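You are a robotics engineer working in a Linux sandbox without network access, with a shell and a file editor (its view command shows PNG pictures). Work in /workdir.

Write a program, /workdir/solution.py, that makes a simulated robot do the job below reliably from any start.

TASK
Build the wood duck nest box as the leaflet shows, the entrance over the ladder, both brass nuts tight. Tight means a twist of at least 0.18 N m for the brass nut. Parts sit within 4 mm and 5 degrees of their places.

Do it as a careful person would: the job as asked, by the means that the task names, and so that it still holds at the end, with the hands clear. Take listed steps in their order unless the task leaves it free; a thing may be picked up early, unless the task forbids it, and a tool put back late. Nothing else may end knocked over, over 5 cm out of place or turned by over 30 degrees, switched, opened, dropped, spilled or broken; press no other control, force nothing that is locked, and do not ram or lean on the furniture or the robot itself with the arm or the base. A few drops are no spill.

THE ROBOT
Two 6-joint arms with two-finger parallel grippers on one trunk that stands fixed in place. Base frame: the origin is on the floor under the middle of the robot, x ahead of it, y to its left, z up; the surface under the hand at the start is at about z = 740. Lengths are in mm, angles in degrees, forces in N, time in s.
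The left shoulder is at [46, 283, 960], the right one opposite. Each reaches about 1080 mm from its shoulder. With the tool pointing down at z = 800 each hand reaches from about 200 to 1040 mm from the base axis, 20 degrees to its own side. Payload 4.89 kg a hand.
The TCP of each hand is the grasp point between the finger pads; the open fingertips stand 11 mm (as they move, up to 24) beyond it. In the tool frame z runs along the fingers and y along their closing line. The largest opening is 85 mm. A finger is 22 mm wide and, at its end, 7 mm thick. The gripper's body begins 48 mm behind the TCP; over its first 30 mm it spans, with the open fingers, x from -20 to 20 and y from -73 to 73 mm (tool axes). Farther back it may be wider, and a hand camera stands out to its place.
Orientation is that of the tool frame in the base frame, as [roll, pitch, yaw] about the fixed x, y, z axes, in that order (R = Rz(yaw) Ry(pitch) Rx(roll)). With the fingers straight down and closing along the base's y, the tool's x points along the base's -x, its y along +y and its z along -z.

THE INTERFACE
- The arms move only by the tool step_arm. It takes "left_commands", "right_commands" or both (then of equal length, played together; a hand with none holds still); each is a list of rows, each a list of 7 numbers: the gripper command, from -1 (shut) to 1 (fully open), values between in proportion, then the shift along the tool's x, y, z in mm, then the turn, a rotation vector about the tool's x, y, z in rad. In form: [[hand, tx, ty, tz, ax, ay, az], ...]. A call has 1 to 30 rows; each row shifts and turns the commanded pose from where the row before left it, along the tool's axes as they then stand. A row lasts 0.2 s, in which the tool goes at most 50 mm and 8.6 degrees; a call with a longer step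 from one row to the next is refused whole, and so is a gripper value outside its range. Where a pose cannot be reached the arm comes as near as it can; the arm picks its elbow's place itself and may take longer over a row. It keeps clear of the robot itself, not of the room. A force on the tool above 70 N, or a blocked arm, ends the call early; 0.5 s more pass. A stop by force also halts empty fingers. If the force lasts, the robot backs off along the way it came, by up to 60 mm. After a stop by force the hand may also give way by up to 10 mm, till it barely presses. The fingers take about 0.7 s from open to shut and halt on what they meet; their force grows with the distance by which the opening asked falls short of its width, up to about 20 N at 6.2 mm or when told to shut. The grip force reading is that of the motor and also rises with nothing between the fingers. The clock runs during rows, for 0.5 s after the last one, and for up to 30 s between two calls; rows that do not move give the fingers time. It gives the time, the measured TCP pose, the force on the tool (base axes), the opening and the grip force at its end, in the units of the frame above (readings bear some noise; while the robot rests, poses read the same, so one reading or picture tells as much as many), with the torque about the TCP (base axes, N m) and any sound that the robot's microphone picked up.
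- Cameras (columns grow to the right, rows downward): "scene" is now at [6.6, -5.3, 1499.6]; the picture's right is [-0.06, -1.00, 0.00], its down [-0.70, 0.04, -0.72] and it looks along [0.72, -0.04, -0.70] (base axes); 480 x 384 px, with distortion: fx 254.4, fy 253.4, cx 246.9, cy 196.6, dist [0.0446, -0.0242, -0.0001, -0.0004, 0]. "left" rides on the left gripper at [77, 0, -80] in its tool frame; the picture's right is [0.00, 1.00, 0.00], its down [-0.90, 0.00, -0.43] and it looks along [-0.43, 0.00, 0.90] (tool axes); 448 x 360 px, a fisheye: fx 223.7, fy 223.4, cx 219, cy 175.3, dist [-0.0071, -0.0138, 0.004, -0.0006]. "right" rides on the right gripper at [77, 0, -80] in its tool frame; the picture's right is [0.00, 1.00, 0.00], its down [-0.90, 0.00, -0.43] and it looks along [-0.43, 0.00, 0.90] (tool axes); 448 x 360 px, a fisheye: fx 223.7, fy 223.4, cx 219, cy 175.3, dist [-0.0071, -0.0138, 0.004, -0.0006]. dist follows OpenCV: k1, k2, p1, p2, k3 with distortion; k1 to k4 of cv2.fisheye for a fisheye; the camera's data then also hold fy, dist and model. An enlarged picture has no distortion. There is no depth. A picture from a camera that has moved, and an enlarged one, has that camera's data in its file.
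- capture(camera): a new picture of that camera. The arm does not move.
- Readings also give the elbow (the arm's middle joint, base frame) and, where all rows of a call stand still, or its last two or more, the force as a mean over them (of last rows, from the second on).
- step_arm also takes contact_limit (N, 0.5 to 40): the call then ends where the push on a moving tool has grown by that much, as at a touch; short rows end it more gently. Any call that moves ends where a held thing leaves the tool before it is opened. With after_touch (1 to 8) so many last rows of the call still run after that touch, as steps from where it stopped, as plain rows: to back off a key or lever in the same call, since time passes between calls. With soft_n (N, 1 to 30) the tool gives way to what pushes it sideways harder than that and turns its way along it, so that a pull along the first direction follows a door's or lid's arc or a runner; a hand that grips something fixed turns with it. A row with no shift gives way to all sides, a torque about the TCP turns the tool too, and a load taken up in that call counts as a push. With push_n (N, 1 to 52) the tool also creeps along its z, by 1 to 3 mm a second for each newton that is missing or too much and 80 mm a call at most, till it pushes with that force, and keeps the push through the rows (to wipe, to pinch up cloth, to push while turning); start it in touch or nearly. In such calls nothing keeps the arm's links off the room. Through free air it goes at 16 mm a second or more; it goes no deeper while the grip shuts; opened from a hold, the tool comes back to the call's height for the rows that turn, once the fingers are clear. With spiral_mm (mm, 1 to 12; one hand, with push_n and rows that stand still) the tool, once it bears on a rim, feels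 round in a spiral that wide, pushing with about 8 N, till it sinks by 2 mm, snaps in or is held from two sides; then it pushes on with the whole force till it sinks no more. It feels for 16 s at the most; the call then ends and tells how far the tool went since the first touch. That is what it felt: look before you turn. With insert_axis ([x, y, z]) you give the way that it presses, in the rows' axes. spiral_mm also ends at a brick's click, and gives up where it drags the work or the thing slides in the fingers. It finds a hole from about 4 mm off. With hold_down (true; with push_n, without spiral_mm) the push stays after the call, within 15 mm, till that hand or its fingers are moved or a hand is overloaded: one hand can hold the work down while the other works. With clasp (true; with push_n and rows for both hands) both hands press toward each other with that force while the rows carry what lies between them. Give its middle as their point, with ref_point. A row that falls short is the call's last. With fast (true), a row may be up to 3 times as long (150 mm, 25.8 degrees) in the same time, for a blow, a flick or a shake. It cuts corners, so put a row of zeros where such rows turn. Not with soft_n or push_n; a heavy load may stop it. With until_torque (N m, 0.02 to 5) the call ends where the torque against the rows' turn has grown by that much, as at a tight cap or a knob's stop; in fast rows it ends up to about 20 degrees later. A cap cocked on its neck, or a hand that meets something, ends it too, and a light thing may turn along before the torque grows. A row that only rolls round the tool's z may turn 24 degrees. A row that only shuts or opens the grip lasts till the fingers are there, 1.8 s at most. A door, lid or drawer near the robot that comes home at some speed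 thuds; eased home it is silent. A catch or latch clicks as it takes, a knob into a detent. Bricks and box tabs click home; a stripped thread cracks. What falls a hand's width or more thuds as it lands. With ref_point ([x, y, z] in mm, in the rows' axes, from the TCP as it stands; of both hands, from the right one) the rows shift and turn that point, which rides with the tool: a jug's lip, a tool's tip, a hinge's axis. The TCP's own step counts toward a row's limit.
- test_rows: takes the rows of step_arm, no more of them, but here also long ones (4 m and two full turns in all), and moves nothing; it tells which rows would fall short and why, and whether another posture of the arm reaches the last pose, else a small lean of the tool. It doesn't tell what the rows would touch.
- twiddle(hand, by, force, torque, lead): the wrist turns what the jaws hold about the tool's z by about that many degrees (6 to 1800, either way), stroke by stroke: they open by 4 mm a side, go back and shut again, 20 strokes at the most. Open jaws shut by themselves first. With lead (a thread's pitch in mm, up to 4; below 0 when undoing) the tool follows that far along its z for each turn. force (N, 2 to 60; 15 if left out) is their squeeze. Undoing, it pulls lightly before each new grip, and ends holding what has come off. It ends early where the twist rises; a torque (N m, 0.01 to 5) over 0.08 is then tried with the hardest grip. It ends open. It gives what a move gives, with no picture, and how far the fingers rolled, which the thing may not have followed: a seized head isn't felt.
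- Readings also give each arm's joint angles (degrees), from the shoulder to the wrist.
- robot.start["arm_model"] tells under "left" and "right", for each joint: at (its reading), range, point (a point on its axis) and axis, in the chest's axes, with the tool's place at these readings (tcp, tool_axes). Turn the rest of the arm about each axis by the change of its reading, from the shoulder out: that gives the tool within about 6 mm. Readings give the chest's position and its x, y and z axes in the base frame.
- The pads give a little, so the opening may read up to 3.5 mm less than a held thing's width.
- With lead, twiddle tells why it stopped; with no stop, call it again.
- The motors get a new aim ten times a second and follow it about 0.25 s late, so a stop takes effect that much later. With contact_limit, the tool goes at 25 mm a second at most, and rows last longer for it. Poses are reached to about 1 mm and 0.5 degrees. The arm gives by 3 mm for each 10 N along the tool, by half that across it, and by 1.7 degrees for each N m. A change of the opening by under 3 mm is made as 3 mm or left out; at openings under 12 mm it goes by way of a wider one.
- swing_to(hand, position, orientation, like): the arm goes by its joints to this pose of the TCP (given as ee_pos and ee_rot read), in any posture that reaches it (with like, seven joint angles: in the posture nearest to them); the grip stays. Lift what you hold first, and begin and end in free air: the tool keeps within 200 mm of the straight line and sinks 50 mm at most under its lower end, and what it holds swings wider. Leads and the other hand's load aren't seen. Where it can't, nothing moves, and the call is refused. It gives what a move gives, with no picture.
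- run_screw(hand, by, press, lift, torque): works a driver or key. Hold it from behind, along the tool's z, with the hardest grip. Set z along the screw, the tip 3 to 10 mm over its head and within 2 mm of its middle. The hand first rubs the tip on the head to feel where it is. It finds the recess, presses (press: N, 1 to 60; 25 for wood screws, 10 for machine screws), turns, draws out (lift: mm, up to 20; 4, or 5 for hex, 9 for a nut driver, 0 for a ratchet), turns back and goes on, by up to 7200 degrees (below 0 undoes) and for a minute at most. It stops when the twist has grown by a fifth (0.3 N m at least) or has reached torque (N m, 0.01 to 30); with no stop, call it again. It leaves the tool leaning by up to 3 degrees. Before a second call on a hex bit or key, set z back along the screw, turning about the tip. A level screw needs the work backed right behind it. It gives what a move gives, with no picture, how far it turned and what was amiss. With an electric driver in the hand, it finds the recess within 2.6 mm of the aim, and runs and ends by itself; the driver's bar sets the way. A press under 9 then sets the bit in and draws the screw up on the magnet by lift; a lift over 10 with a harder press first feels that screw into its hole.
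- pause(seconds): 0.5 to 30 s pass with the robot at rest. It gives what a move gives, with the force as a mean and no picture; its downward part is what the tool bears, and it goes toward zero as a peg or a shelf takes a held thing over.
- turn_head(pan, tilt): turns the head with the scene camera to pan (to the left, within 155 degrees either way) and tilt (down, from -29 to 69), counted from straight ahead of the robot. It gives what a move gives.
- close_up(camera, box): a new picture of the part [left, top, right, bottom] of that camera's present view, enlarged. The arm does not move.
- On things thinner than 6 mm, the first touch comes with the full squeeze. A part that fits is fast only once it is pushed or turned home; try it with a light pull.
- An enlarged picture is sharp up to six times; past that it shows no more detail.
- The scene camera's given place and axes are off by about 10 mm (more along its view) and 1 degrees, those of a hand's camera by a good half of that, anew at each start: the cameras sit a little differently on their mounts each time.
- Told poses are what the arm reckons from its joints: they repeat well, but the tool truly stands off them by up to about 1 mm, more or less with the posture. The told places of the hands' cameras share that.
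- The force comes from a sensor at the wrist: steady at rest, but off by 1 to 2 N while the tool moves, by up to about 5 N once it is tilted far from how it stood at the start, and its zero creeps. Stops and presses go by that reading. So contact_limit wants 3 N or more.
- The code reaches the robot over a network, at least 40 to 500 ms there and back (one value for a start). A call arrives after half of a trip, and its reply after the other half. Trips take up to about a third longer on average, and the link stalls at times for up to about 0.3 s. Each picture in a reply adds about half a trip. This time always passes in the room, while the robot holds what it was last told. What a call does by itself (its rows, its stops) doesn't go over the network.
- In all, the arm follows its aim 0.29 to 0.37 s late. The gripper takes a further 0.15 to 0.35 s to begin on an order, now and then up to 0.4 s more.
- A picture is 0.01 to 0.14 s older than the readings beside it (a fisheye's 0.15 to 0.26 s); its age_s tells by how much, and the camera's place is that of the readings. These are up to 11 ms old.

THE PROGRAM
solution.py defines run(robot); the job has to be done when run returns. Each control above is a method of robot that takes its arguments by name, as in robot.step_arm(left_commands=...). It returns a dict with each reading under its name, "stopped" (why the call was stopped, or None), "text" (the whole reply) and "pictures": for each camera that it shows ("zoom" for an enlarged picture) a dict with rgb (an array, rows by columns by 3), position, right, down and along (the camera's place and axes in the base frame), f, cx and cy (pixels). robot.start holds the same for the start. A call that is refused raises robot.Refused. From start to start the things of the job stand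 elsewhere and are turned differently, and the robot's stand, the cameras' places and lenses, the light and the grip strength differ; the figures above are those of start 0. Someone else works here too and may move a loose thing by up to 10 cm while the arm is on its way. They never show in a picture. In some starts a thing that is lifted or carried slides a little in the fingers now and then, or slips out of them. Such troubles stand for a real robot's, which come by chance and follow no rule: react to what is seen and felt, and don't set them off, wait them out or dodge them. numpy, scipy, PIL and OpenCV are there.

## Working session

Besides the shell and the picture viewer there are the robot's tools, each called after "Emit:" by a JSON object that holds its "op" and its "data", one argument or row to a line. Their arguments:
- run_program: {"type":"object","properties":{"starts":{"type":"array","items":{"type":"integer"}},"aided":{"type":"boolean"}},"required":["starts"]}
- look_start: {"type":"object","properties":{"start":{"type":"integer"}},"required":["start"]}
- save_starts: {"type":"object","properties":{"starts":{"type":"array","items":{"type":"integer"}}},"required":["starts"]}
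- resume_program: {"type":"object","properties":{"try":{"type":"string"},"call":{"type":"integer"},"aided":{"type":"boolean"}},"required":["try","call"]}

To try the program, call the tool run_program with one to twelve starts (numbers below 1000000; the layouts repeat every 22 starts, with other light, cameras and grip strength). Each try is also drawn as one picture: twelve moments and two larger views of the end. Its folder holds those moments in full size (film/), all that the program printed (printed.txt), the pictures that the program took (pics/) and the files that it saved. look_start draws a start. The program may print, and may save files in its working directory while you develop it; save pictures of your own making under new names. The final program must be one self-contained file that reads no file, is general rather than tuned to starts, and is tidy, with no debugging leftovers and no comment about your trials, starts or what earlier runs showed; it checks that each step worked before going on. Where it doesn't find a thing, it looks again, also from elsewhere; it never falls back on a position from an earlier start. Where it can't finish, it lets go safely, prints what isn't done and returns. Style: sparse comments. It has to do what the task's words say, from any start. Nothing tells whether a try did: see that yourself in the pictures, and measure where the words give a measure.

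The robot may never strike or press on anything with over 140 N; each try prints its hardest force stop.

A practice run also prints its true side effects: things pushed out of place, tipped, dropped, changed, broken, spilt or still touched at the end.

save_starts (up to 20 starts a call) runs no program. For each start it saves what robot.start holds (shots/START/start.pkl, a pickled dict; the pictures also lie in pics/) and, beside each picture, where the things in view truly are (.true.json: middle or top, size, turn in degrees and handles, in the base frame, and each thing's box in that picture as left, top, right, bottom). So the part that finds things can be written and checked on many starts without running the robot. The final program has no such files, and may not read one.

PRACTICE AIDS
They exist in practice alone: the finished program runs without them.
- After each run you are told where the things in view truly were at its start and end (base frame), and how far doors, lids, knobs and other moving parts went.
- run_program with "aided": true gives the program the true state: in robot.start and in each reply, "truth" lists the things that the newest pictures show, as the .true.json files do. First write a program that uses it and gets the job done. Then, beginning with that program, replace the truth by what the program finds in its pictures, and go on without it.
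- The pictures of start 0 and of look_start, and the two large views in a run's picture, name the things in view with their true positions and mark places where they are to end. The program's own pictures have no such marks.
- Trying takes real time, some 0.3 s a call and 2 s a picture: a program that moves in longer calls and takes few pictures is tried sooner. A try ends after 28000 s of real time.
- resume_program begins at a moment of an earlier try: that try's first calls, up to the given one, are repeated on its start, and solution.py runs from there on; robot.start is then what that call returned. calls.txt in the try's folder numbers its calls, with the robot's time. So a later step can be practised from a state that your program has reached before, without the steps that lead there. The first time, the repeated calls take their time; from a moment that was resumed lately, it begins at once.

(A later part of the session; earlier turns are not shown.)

View /workdir/dev/v/a.png

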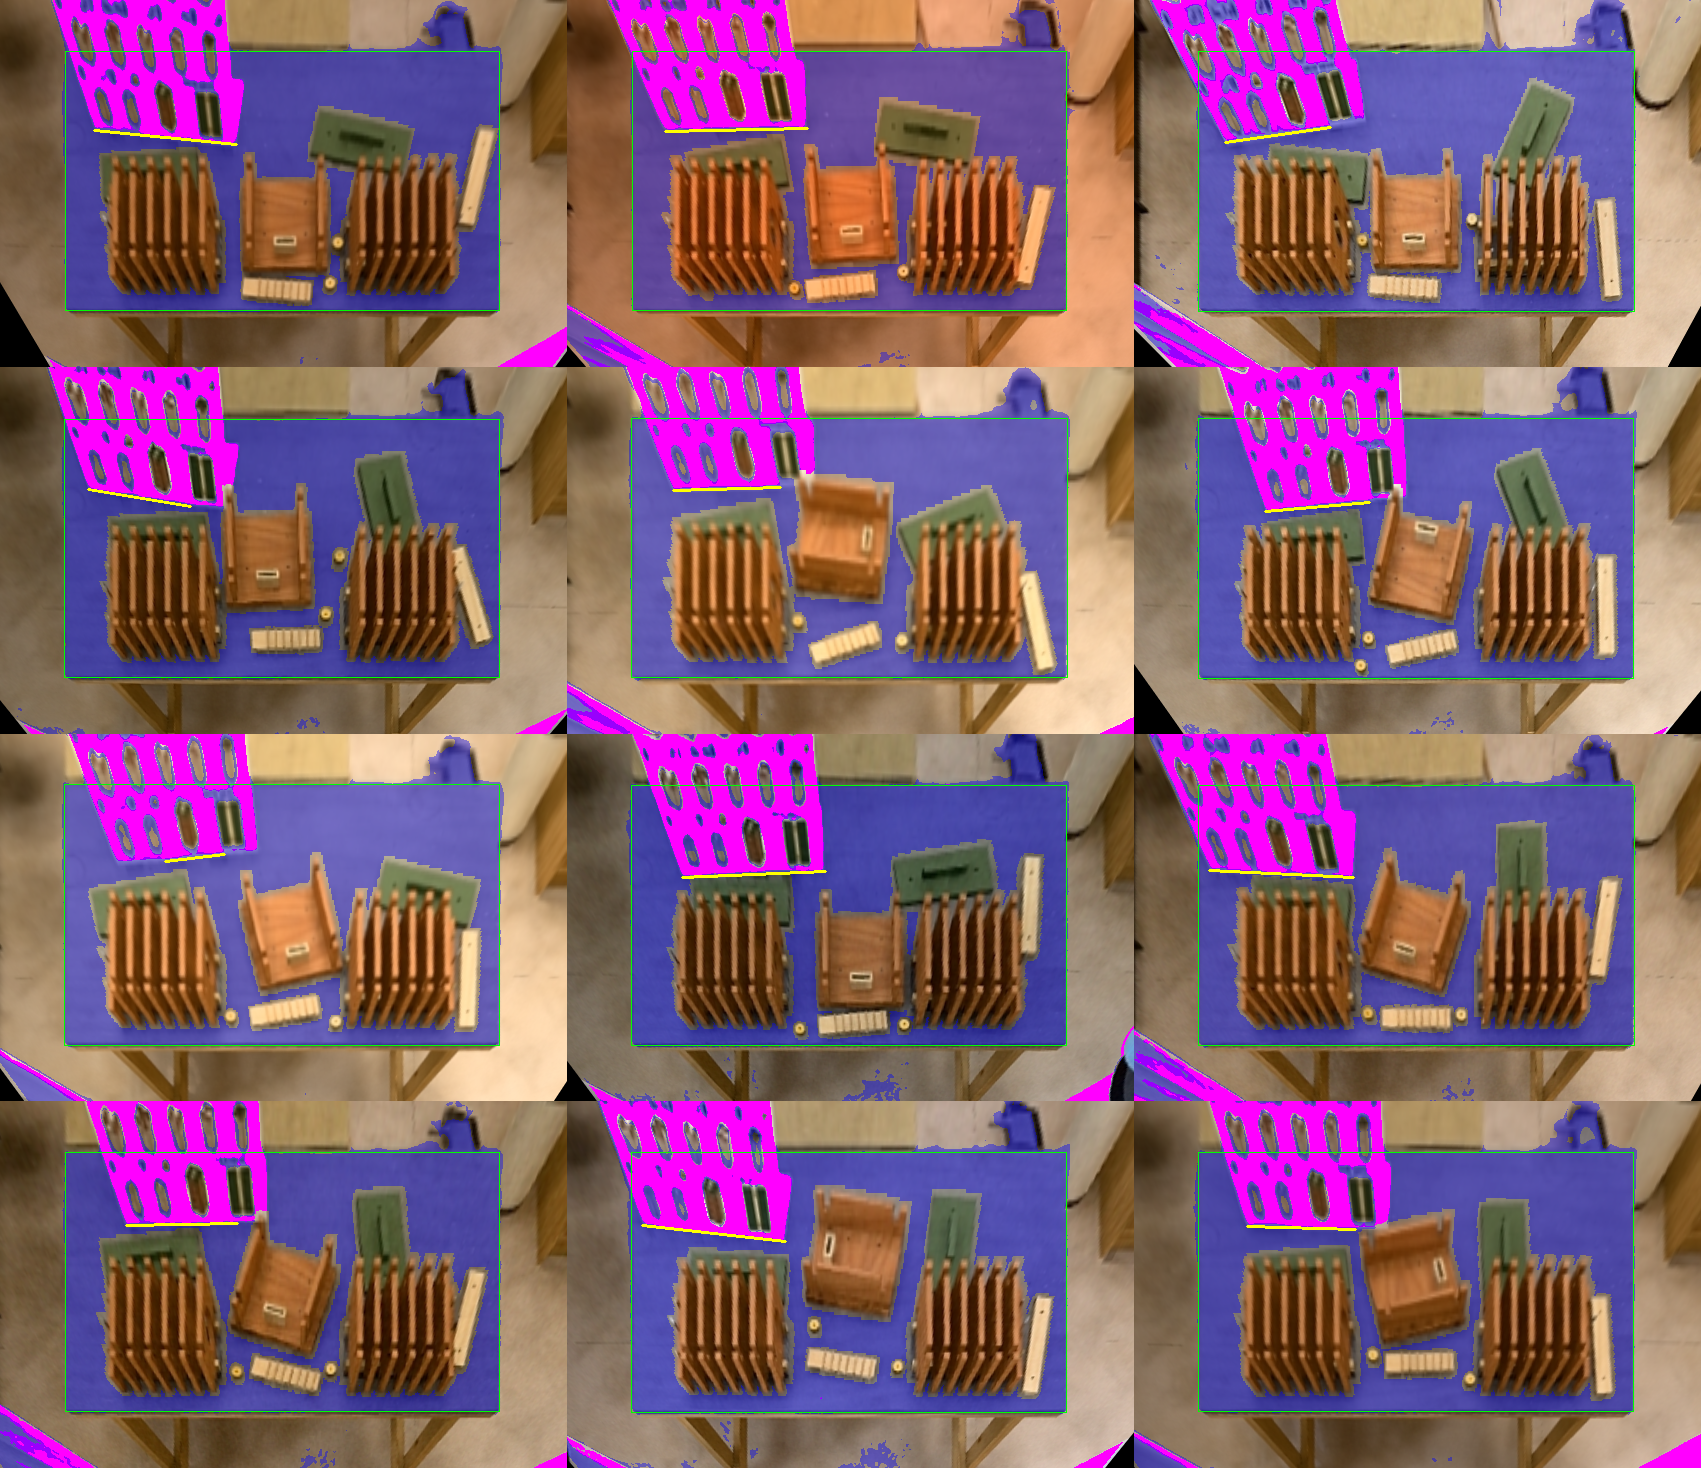

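```bash
cd /workdir; ls; ls src dev; cat src/a_geometry.py src/b_shapes.py
```

```text
dev
pics
runs
shots
solution.py
src
start0
dev:
base.py
build.sh
found.pkl
lib.py
logs.py
mont.py
mounts.pkl
rec.py
t_cal.py
t_d2.py
t_dims.py
t_find.py
t_kin.py
t_rack.py
t_tab.py
t_tone.py
t_view.py
v
x_look.py

src:
a_geometry.py
b_shapes.py
c_vision.py
d_finding.py
e_arms.py
f_rig.py
"""Builds the wood duck nest box: ladder, twelve walls, two top boards, roof, batten and nuts."""
import collections
import functools
import itertools
import math

import cv2
import numpy as np
from scipy.optimize import least_squares
from scipy.sparse.csgraph import dijkstra
from scipy.spatial.transform import Rotation

cv2.setNumThreads(1)

HANDS = ("left", "right")
SIDE = {"left": 1, "right": -1}
TABLE = 740.0
UP = np.array([0.0, 0.0, 1.0])


class Failed(Exception):
    """A step did not work."""


# ---------------------------------------------------------------- frames

def frame(R=None, p=(0, 0, 0)):
    M = np.eye(4)
    if R is not None:
        M[:3, :3] = R
    M[:3, 3] = p
    return M


def shift(x=0.0, y=0.0, z=0.0):
    return frame(None, (x, y, z))


def rot(axis, degrees):
    return frame(Rotation.from_euler(axis, degrees, degrees=True).as_matrix())


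def flat(x, y, z, yaw):
    return shift(x, y, z) @ rot("z", yaw)


def inv(M):
    return frame(M[:3, :3].T, -M[:3, :3].T @ M[:3, 3])


def apply(M, P):
    return np.asarray(P, float) @ M[:3, :3].T + M[:3, 3]


def unit(v):
    v = np.asarray(v, float)
    return v / np.maximum(np.linalg.norm(v, axis=-1, keepdims=True), 1e-9)


def twist(v):
    return frame(Rotation.from_rotvec(np.radians(v[3:])).as_matrix(), v[:3])


def untwist(M):
    return np.r_[M[:3, 3], np.degrees(Rotation.from_matrix(M[:3, :3]).as_rotvec())]


def apart(A, B):
    v = untwist(inv(A) @ B)
    return float(np.linalg.norm(v[:3])), float(np.linalg.norm(v[3:]))


def yaw_of(M):
    return math.degrees(math.atan2(M[1, 0], M[0, 0]))


def wrap(angle, period=360.0):
    return (angle + period / 2) % period - period / 2


DOWN = frame(np.diag([-1.0, 1.0, -1.0]))
CAMERA = shift(77, 0, -80) @ rot("y", -25.48) @ rot("z", 90)



# ---------------------------------------------------------------- shapes of the kit and the gripper

LENGTH, THICK, HEIGHT = 250.0, 15.0, 110.0
WALL, NOTCH, CHAMFER = 97.5, 9.0, 3.0
PLATE, SOCKET = 19.0, 75.0
DOWEL, STUD = 66.0, 37.0
PITCH, RACK_BASE, RACK_SIDE = 44.0, 9.0, 335.0


class Shape:
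    """Edges to look for in pictures, and boxes (poses, half sizes) that hide things and can be run into."""

    def __init__(self, edges=(), poses=(), halves=()):
        self.edges = np.array(edges, float).reshape(-1, 2, 3)
        self.poses = np.array(poses, float).reshape(-1, 4, 4)
        self.halves = np.array(halves, float).reshape(-1, 3)

    def __add__(self, other):
        return Shape(np.r_[self.edges, other.edges], np.r_[self.poses, other.poses], np.r_[self.halves, other.halves])

    def at(self, M):
        return Shape(apply(M, self.edges), M @ self.poses, self.halves)


def together(shapes):
    return sum(shapes, Shape())


def loop(points):
    return Shape([(points[i - 1], points[i]) for i in range(len(points))])


def rectangle(x, y, z):
    return loop([(-x, -y, z), (x, -y, z), (x, y, z), (-x, y, z)])


def ellipse(rx, ry, z, n):
    t = np.arange(n) * 2 * np.pi / n
    grow = 2 / (1 + math.cos(np.pi / n))
    return loop(np.c_[grow * rx * np.cos(t), grow * ry * np.sin(t), np.full(n, z)])


def cuboid(low, high):
    return Shape((), shift(*np.add(low, high) / 2), np.subtract(high, low) / 2)


def solid(x, y, z0, z1):
    return cuboid((-x, -y, z0), (x, y, z1))


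def block(x, y, z0, z1):
    posts = [((a, b, z0), (a, b, z1)) for a in (-x, x) for b in (-y, y)]
    return rectangle(x, y, z0) + rectangle(x, y, z1) + Shape(posts) + solid(x, y, z0, z1)


def cylinder(r, z0, z1):
    return together(solid(0.97 * r, 0.26 * r, z0, z1).at(rot("z", a)) for a in range(0, 180, 30))


def pair(shape, x):
    return shape.at(shift(-x)) + shape.at(shift(x))


def board(height, below, above):
    end, t, deep = LENGTH / 2, THICK / 2, HEIGHT / 4
    a, b = WALL - NOTCH, WALL + NOTCH

    def rim(z, inward, notched):
        if not notched:
            return [(end, z)]
        c, d = z + inward * CHAMFER, z + inward * deep
        return [(a - CHAMFER, z), (a, c), (a, d), (b, d), (b, c), (b + CHAMFER, z), (end, z)]

    half = rim(0, 1, below) + rim(height, -1, above)[::-1]
    outline = half + [(-x, z) for x, z in half[::-1]]
    faces = together(loop([(x, y, z) for x, z in outline]) for y in (-t, t))
    across = Shape([((x, -t, z), (x, t, z)) for x, z in outline if abs(x) in (a, b, end)])
    return (faces + across + solid(a, t, 0, height) + solid(end, t, deep * below, height - deep * above)
            + pair(solid((end - b) / 2, t, 0, height), (end + b) / 2))


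def peg(r, top, z0, z1):
    return ellipse(top, top, z1, 8) + solid(r, r, z0, z1 - 1.5)


def fingertip(gap):
    """How far the fingertips stand beyond the TCP."""
    return math.sqrt(57.5 ** 2 - (gap / 2 - 5.7) ** 2) - 33


def fingers_shape(gap):
    g, tip = gap / 2, fingertip(gap)
    finger = (cuboid((-11.5, g, tip - 40), (11.5, g + 8, tip)) + cuboid((-14, g, tip - 50), (14, g + 14, tip - 10))
              + cuboid((-15, g, tip - 64), (15, g + 31, tip - 35)) + cuboid((-20, g, tip - 70), (20, g + 12, tip - 40))
              + cuboid((-15, g, -65), (15, min(g + 42, 74), tip - 56)))
    return finger + finger.at(rot("z", 180)) + solid(20, max(g + 31, 62), -85, -48)


HAND_BODY = (solid(21, 44, -95, -48) + solid(38, 38, -140, -88) + cuboid((-58, -18, -108), (-30, 18, -66))
             + cuboid((58, -17, -106), (96, 17, -70)) + cuboid((36, -7, -120), (62, 7, -95)))
WALL_BOARD = board(HEIGHT, True, True)
ENTRANCE = WALL_BOARD + together(ellipse(50, 38.5, y, 28).at(shift(z=55) @ rot("x", 90)) for y in (-7.5, 7.5))
TOP_BOARD = board(HEIGHT / 2, True, False) + pair(peg(4, 2.5, 55, 73), DOWEL) + peg(3, 2, 55, 55 + STUD)
RACK = solid(80, 157, 0, RACK_BASE) + pair(solid(10, 153, 0, 31), 58)

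# half: the outline's half sides; level: the height it shows at; period: the turn that leaves it alike (0: any)
Kind = collections.namedtuple("Kind", "name shape colour half level period")
FLOOR = Kind("floor", block(125, 125, 0, PLATE)
             + pair(board(HEIGHT / 2, False, True).at(flat(0, 0, PLATE, 90)), WALL)
             + (block(31.8, 11.8, PLATE, 44) + rectangle(25.6, 5.6, 44)).at(shift(y=SOCKET)),
             "cedar", (125, 125), 25, 360)
LADDER = Kind("ladder", block(100, 25, 4, 14)
              + together(block(4, 25, z, z + 4).at(shift(23.1 * k - 52.2)) for k in range(7) for z in (0, 14)),
              "pale", (100, 25), 12, 360)
ROOF = Kind("roof half", block(140, 64, 0, 12) + block(64.5, 10, 12, 31) + pair(ellipse(4.6, 4.6, 12, 10), WALL),
            "green", (140, 64), 8, 180)
BATTEN = Kind("batten", block(140, 22.1, 0, 12) + pair(ellipse(3.6, 3.6, 12, 10), WALL), "pale", (140, 22), 9, 180)
NUT = Kind("nut", ellipse(14, 14, 0, 16) + ellipse(14, 14, 15, 16) + ellipse(3.2, 3.2, 15, 8) + cylinder(14, 0, 15),
           "brass", (14, 14), 10, 0)


def slot(side, k):
    """Where the k-th board from the middle of the table stands in its rack."""
    return shift(0, side * (k - 3) * PITCH, RACK_BASE)


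def full_rack(side):
    return RACK + together((WALL_BOARD if k < 6 else TOP_BOARD).at(slot(side, k)) for k in range(7))


class Body:
    def __init__(self, name, shape, pose, kind=None):
        self.name, self.shape, self.pose, self.kind = name, shape, pose, kind
```

```bash
cd /workdir; cat src/c_vision.py src/d_finding.py
```

```text
# ---------------------------------------------------------------- pictures and model fitting

FRAME = np.array([p for p in itertools.product(np.linspace(-1, 1, 5), repeat=3) if np.isin(p, (-1, 1)).sum() > 1])


class Camera:
    """pose is the error of the camera's mount, grey the table's colour as it sees it."""

    def __init__(self, name):
        self.name, self.pose, self.grey = name, np.eye(4), None
        self.spread = [10, 10, 12, 1, 1, 1] if name == "scene" else [4, 4, 5, 0.5, 0.5, 0.5]


class View:
    def __init__(self, picture, camera, gap=85.0):
        self.camera, self.rgb = camera, picture["rgb"]
        self.model = picture.get("model", "pinhole")
        self.dist = picture.get("dist")
        self.focal = np.array([picture["f"], picture.get("fy", picture["f"])])
        self.centre = np.array([picture["cx"], picture["cy"]])
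        axes = np.array([picture["right"], picture["down"], picture["along"]]).T
        self.told = frame(Rotation.from_matrix(axes).as_matrix(), picture["position"])
        self.tool = self.told @ inv(CAMERA)
        self.own = [] if camera.name == "scene" else [Body("gripper", fingers_shape(gap), self.tool)]

    @property
    def pose(self):
        return self.told @ self.camera.pose

    def pixels(self, P):
        k = self.dist
        if self.model == "fisheye":
            r = np.maximum(np.hypot(P[..., 0], P[..., 1]), 1e-6)
            t = np.arctan2(r, P[..., 2])
            u = t * t
            scale = t * (1 + u * (k[0] + u * (k[1] + u * (k[2] + u * k[3])))) / r
            return self.centre + self.focal * P[..., :2] * np.where(t < 1.4, scale, 1e3)[..., None]
        xy = P[..., :2] / np.maximum(P[..., 2:], 1e-3)
        if self.model == "radial":
            u = np.minimum((xy ** 2).sum(-1, keepdims=True), 2.0)
            x, y = xy[..., :1], xy[..., 1:]
            xy = xy * (1 + u * (k[0] + u * (k[1] + u * k[4]))) + np.concatenate(
                [2 * k[2] * x * y + k[3] * (u + 2 * x * x), k[2] * (u + 2 * y * y) + 2 * k[3] * x * y], -1)
        return self.centre + self.focal * xy

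    def project(self, P):
        return self.pixels(apply(inv(self.pose), P))

    def inside(self, uv, margin=3):
        h, w = self.rgb.shape[:2]
        ok = (uv >= margin).all(-1) & (uv[..., 0] < w - margin) & (uv[..., 1] < h - margin)
        if self.model == "fisheye":
            ok &= np.linalg.norm(uv - self.centre, axis=-1) < 216 - margin
        return ok

    def hidden(self, P, bodies, slack=0.7):
        """Which points have one of the bodies between them and the camera."""
        out, eye = np.zeros(len(P), bool), self.pose[:3, 3]
        for body in list(bodies) + self.own:
            for pose, half in zip(body.pose @ body.shape.poses, body.shape.halves - slack):
                start = (P - pose[:3, 3]) @ pose[:3, :3]
                ray = (eye - pose[:3, 3]) @ pose[:3, :3] - start
                ray = 1 / np.where(np.abs(ray) < 1e-6, 1e-6, ray)
                a, b = (-half - start) * ray, (half - start) * ray
                enter, leave = np.minimum(a, b).max(1), np.maximum(a, b).min(1)
                out |= (enter < leave) & (leave > 0) & (enter < 1)
        return out

    def covered(self, uv, bodies):
        """Which pixels lie on or right beside one of the bodies."""
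        mask = np.zeros(self.rgb.shape[:2], np.uint8)
        for body in list(bodies) + self.own:
            for pose, half in zip(inv(self.pose) @ body.pose @ body.shape.poses, body.shape.halves):
                P = apply(pose, FRAME * half)
                P = P[P[:, 2] > np.maximum(5, 0.22 * np.hypot(P[:, 0], P[:, 1]))]
                if len(P) > 2:
                    cv2.fillConvexPoly(mask, cv2.convexHull(np.round(self.pixels(P)).astype(np.int32)), 1)
        uv = uv.astype(np.float32)
        return cv2.remap(cv2.dilate(mask, np.ones((3, 3))), uv[..., 0], uv[..., 1], cv2.INTER_NEAREST) > 0

    def tones(self):
        return cv2.GaussianBlur(np.log(self.rgb.astype(np.float32) + 25), (0, 0), 0.7)

    def sample(self, uv):
        uv = uv.astype(np.float32)
        return cv2.remap(self.tones, uv[..., 0], uv[..., 1], cv2.INTER_LINEAR, borderMode=cv2.BORDER_REPLICATE)


def edge_points(view, body, others, spacing=6.0):
    """Points on the body's edges that the view should show, with the edges' directions (body axes)."""
    edges = body.shape.edges
    size = np.linalg.norm(edges[:, 1] - edges[:, 0], axis=1)
    fine = np.maximum(1, np.round(size / 1.2)).astype(int)
    which = np.repeat(np.arange(len(edges)), fine)
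    part = (np.arange(len(which)) - np.repeat(np.cumsum(fine) - fine, fine) + 0.5) / fine[which]
    step = (edges[:, 1] - edges[:, 0])[which]
    P = edges[which, 0] + part[:, None] * step
    uv = view.project(apply(body.pose, P))
    run = np.linalg.norm(view.project(apply(body.pose, P + step / fine[which, None])) - uv, axis=1)
    run = np.where(view.inside(uv, 5), np.minimum(run, spacing), 0)
    clear = (np.minimum(part, 1 - part) * size[which] > 1.2) | (size[which] < 6.5)
    keep = (np.diff(np.floor(np.cumsum(run) / spacing), prepend=0) > 0) & clear
    P, step = P[keep], step[keep]
    seen = ~view.hidden(apply(body.pose, P), [body] + [b for b in others if b is not body])
    return P[seen], unit(step[seen])


def edge_geometry(view, pose, P, D):
    """Pixels, image normals and the gradient of the offset along the normal (camera axes)."""
    M = inv(view.pose) @ pose
    Q = apply(M, P)
    uv = view.pixels(Q)
    J = np.stack([(view.pixels(Q + 0.1 * e) - uv) * 10 for e in np.eye(3)], -1)
    along = unit(np.einsum("nij,nj->ni", J, D @ M[:3, :3].T))
    normal = np.c_[-along[:, 1], along[:, 0]]
    return M, Q, uv, normal, np.einsum("ni,nij->nj", normal, J)


def edge_search(view, uv, normal, reach):
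    """Offset (pixels) and strength of the likeliest colour step along each normal."""
    n = int(min(reach.max(), 45)) + 2
    s = np.arange(-n, n + 1.0)
    line = uv[:, None] + s[:, None] * normal[:, None]
    along = np.c_[normal[:, 1], -normal[:, 0]][:, None]
    tones = sum(view.sample(line + k * along) for k in (-2, 0, 2)) / 3
    slope = np.linalg.norm(tones[:, 2:] - tones[:, :-2], axis=2)
    left, mid, right = slope[:, :-2], slope[:, 1:-1], slope[:, 2:]
    s = s[2:-2]
    worth = np.sqrt(np.minimum(mid, 0.5)) * np.exp(-(s / reach[:, None]) ** 2)
    worth *= (mid >= left) & (mid > right) & (np.abs(s) <= reach[:, None])
    rows, best = np.arange(len(uv)), worth.argmax(1)
    left, mid, right = left[rows, best], mid[rows, best], right[rows, best]
    offset = s[best] + np.clip(0.5 * (right - left) / np.maximum(2 * mid - left - right, 1e-6), -0.5, 0.5)
    return offset, np.where(worth[rows, best] > 0, mid, 0)


def fit(views, loose, others=(), reach=6.0):
    """Moves bodies (and camera mounts) till their edges lie on those in the views.

    loose maps each body or camera to its six prior spreads (mm, degrees; own axes).
    Returns for each body the share of its edge points that were found, and their number.
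    """
    keys, first = list(loose), [k.pose for k in loose]
    spread = np.maximum(np.concatenate(list(loose.values())), 1e-4)
    bodies = [k for k in keys if isinstance(k, Body)]
    everything = bodies + [b for b in others if b not in bodies]
    moved = np.zeros(len(spread))
    reaches = [reach * 0.6 ** k for k in range(9) if reach * 0.6 ** k > 1.2] + [1.0, 1.0]
    for turn, span in enumerate(reaches):
        if turn in (0, len(reaches) - 2):
            points = [(v, b, *edge_points(v, b, everything)) for v in views for b in bodies]
            points = [p for p in points if len(p[2])]
        matches = []
        for view, body, P, D in points:
            _, _, uv, normal, slope = edge_geometry(view, body.pose, P, D)
            window = np.maximum(span * np.linalg.norm(slope, axis=1), 2.5)
            offset, strength = edge_search(view, uv, normal, window)
            matches.append((uv + offset[:, None] * normal, np.clip((strength - 0.03) / 0.12, 0, 1), window))
        for softness in (0.5, 0.35, 0.25):
            H, b = np.diag(spread ** -2.0), -moved / spread ** 2
            found = {body: [0, 0] for body in bodies}
            for (view, body, P, D), (target, trust, window) in zip(points, matches):
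                M, Q, uv, normal, slope = edge_geometry(view, body.pose, P, D)
                error = ((target - uv) * normal).sum(1)
                weight = trust / (1 + (error / (softness * window)) ** 2) ** 2 / (0.6 * window) ** 2
                own = slope @ M[:3, :3]
                J = np.zeros((len(P), len(spread)))
                k = 6 * keys.index(body)
                J[:, k:k + 6] = np.c_[own, np.radians(np.cross(P, own))]
                if view.camera in loose:
                    k = 6 * keys.index(view.camera)
                    J[:, k:k + 6] = -np.c_[slope, np.radians(np.cross(Q, slope))]
                H += J.T @ (J * weight[:, None])
                b += J.T @ (weight * error)
                close = np.abs(error) < np.maximum(1.2, 0.6 * np.linalg.norm(slope, axis=1))
                found[body][0] += int((close & (trust > 0.25)).sum())
                found[body][1] += len(P)
            moved += np.linalg.solve(H, b)
            for k, key in enumerate(keys):
                key.pose = first[k] @ twist(moved[6 * k:6 * k + 6])
    return {body: (hits / max(count, 1), count) for body, (hits, count) in found.items()}


def steps(extent, step):
    n = int(extent / step + 0.5)
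    return np.arange(-n, n + 1) * step


def sweep(view, body, others=(), **ranges):
    """Moves the body to the best of a grid of poses (x, y, z, roll, pitch, yaw; own axes)."""
    P, D = edge_points(view, body, others)
    if len(P) < 8:
        return 0.0
    P, D = P[::len(P) // 300 + 1], D[::len(P) // 300 + 1]
    x, y, z, roll, pitch, yaw = (ranges.get(k, [0.0]) for k in ("x", "y", "z", "roll", "pitch", "yaw"))
    moves = np.array(list(itertools.product(x, y, z)), float)
    grain = max([np.diff(v)[0] for v in (x, y, z) if len(v) > 1], default=1.0)
    slope = edge_geometry(view, body.pose, P, D)[4]
    blur = max(0.8, 0.45 * grain * np.median(np.linalg.norm(slope, axis=1)))
    gx, gy = (cv2.Sobel(view.tones, cv2.CV_32F, k, 1 - k, scale=0.25) for k in (1, 0))
    tensor = np.stack([(gx * gx).sum(2), (gx * gy).sum(2), (gy * gy).sum(2)], -1)
    size = np.sqrt(tensor[..., 0] + tensor[..., 2]) + 1e-6
    tensor = cv2.GaussianBlur(tensor * (np.clip((size - 0.04) / 0.25, 0, 1) / size ** 2)[..., None], (0, 0), blur)
    best, start = -1.0, body.pose
    for turn in itertools.product(roll, pitch, yaw):
        turned = twist(np.r_[0, 0, 0, turn])
        n = edge_geometry(view, start @ turned, P, D)[3]
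        form = np.c_[n[:, 0] ** 2, 2 * n[:, 0] * n[:, 1], n[:, 1] ** 2] * 1.3 - (0.3, 0, 0.3)
        for chunk in np.array_split(moves, len(moves) // 400 + 1):
            uv = view.project(apply(start, apply(turned, P) + chunk[:, None])).astype(np.float32)
            score = (cv2.remap(tensor, uv[..., 0], uv[..., 1], cv2.INTER_LINEAR) * form).sum(2).mean(1)
            if score.max() > best:
                best, body.pose = score.max(), start @ shift(*chunk[score.argmax()]) @ turned
    return float(best)


def calibrate(views, body, spread, extent=24):
    """Finds the body in each view of one camera, and from the differences the camera's mount."""
    camera, start, seen = views[0].camera, body.pose, []
    for view in views:
        body.pose = start
        sweep(view, body, x=steps(extent, 3), y=steps(extent, 3), z=steps(7, 7))
        sweep(view, body, x=steps(3, 1.5), y=steps(3, 1.5), z=steps(6, 3), yaw=steps(1.6, 0.8))
        if fit([view], {body: [5, 5, 5, 1, 1, 1]}, reach=3.5)[body][0] > 0.65:
            seen.append((view, inv(view.pose) @ body.pose))
    body.pose = start
    if len(seen) < 2:
        raise Failed(f"the {camera.name} camera does not show the {body.name} clearly")
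    prior = np.maximum(np.r_[spread, camera.spread], 1e-3)

    def misfit(v):
        errors = [untwist(inv(start @ twist(v[:6])) @ view.told @ twist(v[6:]) @ local) for view, local in seen]
        return np.r_[(np.array(errors) / [1, 1, 1, 0.4, 0.4, 0.2]).ravel(), v / prior]

    v = least_squares(misfit, np.zeros(12), x_scale=prior).x
    body.pose, camera.pose = start @ twist(v[:6]), twist(v[6:])
    fit([view for view, _ in seen], {body: spread, camera: camera.spread}, reach=2.5)


# ---------------------------------------------------------------- finding things by their colour

# Ranges of red over green, green over blue and brightness (logarithms), counted from the table's.
COLOURS = {
    "table": ((-0.06, 0.07), (-0.06, 0.09), (-1.2, 0.18)),
    "paper": ((-0.12, 0.02), (-0.14, 0.05), (0.15, 2.0)),
    "cedar": ((0.21, 0.8), (0.2, 1.3), (-2.0, 0.45)),
    "green": ((-0.45, -0.07), (0.1, 0.7), (-2.0, 0.2)),
    "pale": ((-0.08, 0.2), (0.07, 0.42), (-0.05, 2.0)),
    "brass": ((-0.08, 0.28), (0.38, 1.8), (-0.6, 0.7)),
}
CELL = 3.0


def hues(view, uv):
    t = view.sample(uv)
    return np.stack([t[..., 0] - t[..., 1], t[..., 1] - t[..., 2], t[..., 1]], -1)


def coloured(view, uv, colour):
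    low, high = np.array(COLOURS[colour]).T
    c = hues(view, uv) - view.camera.grey
    return ((c > low) & (c < high)).all(-1)


def grid(area, z, cell=CELL):
    x, y = np.meshgrid(np.arange(area[0], area[1], cell), np.arange(area[2], area[3], cell))
    return np.stack([x, y, np.full_like(x, z)], -1)


def learn_grey(views, area):
    """The commonest dull colour on the table is the table's."""
    seen = []
    for view in views:
        uv = view.project(grid(area, TABLE, 8.0))
        seen.append(hues(view, uv)[view.inside(uv)])
    c = np.concatenate(seen)
    c = c[(np.abs(c[:, :2] - 0.09) < 0.2).all(1) & (c[:, 2] > 4.3)]
    tries = c[::len(c) // 60 + 1]
    grey = max(tries, key=lambda g: (np.abs(c - g) < (0.03, 0.03, 0.15)).all(1).sum())
    views[0].camera.grey = np.median(c[(np.abs(c - grey) < (0.05, 0.05, 0.3)).all(1)], axis=0)


def chart(views, P, colour, others):
    """For a grid of points: 1 where the colour shows, -1 where another does, 0 where nothing is seen."""
    total, count = np.zeros(P.shape[:2]), np.zeros(P.shape[:2])
    for view in views:
        uv = view.project(P)
        seen = view.inside(uv) & ~view.covered(uv, others)
        total += seen * np.where(coloured(view, uv, colour), 1, -1)
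        count += seen
    return (total / np.maximum(count, 1)).astype(np.float32)


def blobs(views, area, kind, others, count=3):
    """The likeliest poses on the table for a flat thing of that kind, with their scores."""
    a, b = kind.half
    margin = math.hypot(a, b) + 15
    P = grid(np.add(area, (-margin, margin, -margin, margin)), TABLE + kind.level)
    image = chart(views, P, kind.colour, others)
    x, y = np.meshgrid(*[steps(margin, CELL)] * 2)
    yaws = [0.0] if kind.period == 0 else np.arange(0, 90 if a == b else 180, 5.0)
    scores = []
    for yaw in yaws:
        c, s = math.cos(math.radians(yaw)), math.sin(math.radians(yaw))
        out = np.maximum(np.abs(c * x + s * y) - a, np.abs(c * y - s * x) - b) if kind.period else np.hypot(x, y) - a
        core, ring = out < -1, (out > 3) & (out < 14)
        scores.append(cv2.filter2D(image, -1, (core / core.sum() - ring / ring.sum()).astype(np.float32) / 2))
    score, which = np.max(scores, 0), np.argmax(scores, 0)
    score[(P[..., 0] < area[0]) | (P[..., 0] > area[1]) | (P[..., 1] < area[2]) | (P[..., 1] > area[3])] = 0
    found = []
    while len(found) < count and score.max() > 0.2:
        at = np.unravel_index(score.argmax(), score.shape)
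        found.append((flat(*P[at][:2], TABLE, yaws[which[at]]), float(score[at])))
        score[np.linalg.norm(P - P[at], axis=-1) < 1.6 * b] = 0
    return found


LYING = [8, 8, 0, 0, 0, 4]


def settle(views, body, others, extent, turn):
    """Fits a body that lies flat near its present pose; gives the share of its edges found and their number."""
    view = max(views, key=lambda v: len(edge_points(v, body, others)[0]))
    if extent > 3:
        sweep(view, body, others, x=steps(extent, 2), y=steps(extent, 2), yaw=steps(turn, 1.5))
    return fit(views, {body: np.multiply(LYING, [1, 1, 1, 1, 1, turn > 0])}, others, reach=3.5)[body]


def find(views, area, kind, others):
    """The body of that kind that is best borne out by colour and edges, or None."""
    best, merit = None, 0.0
    candidates = blobs(views, area, kind, others)
    for pose, score in candidates:
        if score < 0.7 * candidates[0][1]:
            break
        for turn in range(0, kind.period or 1, 90 if kind.half[0] == kind.half[1] else 180):
            body = Body(kind.name, kind.shape, pose @ rot("z", turn), kind)
            share, count = settle(views, body, others, kind.half[1] / 8 + 5, 4.5 * (kind.period > 0))
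            taken = any(b.kind is kind and apart(b.pose, body.pose)[0] < 1.5 * kind.half[1] for b in others)
            if share > 0.55 and count > 12 and share + score > merit and not taken:
                best, merit = body, share + score
    return best


def longest_run(values):
    """Start and end of the stretch with the greatest sum."""
    total = np.r_[0, np.cumsum(values)]
    end = int((total - np.minimum.accumulate(total)).argmax())
    return int(total[:end + 1].argmin()), end - 1


def find_table(views, area, others):
    """The table top's bounds: near, far, right, left."""
    P = grid(area, TABLE)
    image = chart(views, P, "table", others)
    right, left = longest_run(image[:, image.shape[1] // 3:2 * image.shape[1] // 3].sum(1))
    near, far = longest_run(image[right:left + 1].sum(0))
    return P[0, near, 0], P[0, far, 0], P[right, 0, 1], P[left, 0, 1]


def find_leaflet(views, area, others):
    """A block behind the leaflet's lower edge, or None."""
    P = grid(area, TABLE)
    paper = (chart(views, P, "paper", others) > 0).astype(np.uint8)
    paper = cv2.morphologyEx(cv2.morphologyEx(paper, cv2.MORPH_CLOSE, np.ones((5, 5))), cv2.MORPH_OPEN, np.ones((5, 5)))
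    outlines = cv2.findContours(paper, cv2.RETR_EXTERNAL, cv2.CHAIN_APPROX_SIMPLE)[0]
    outline = max(outlines, key=cv2.contourArea, default=None)
    if outline is None or cv2.contourArea(outline) * CELL ** 2 < 5000:
        return None
    hull = cv2.approxPolyDP(cv2.convexHull(outline), 2.5, True)[:, 0]
    corners = P[hull[:, 1], hull[:, 0]]
    a, b = max(zip(corners, np.roll(corners, 1, axis=0)), key=lambda e: e[1][1] - e[0][1])
    pose = flat(*(a + b) / 2, math.degrees(math.atan2(a[0] - b[0], b[1] - a[1])))
    half = np.linalg.norm(b - a) / 2 + 6
    return Body("leaflet", cuboid((-6, -half, 0), (200, half, 330)), pose)
```

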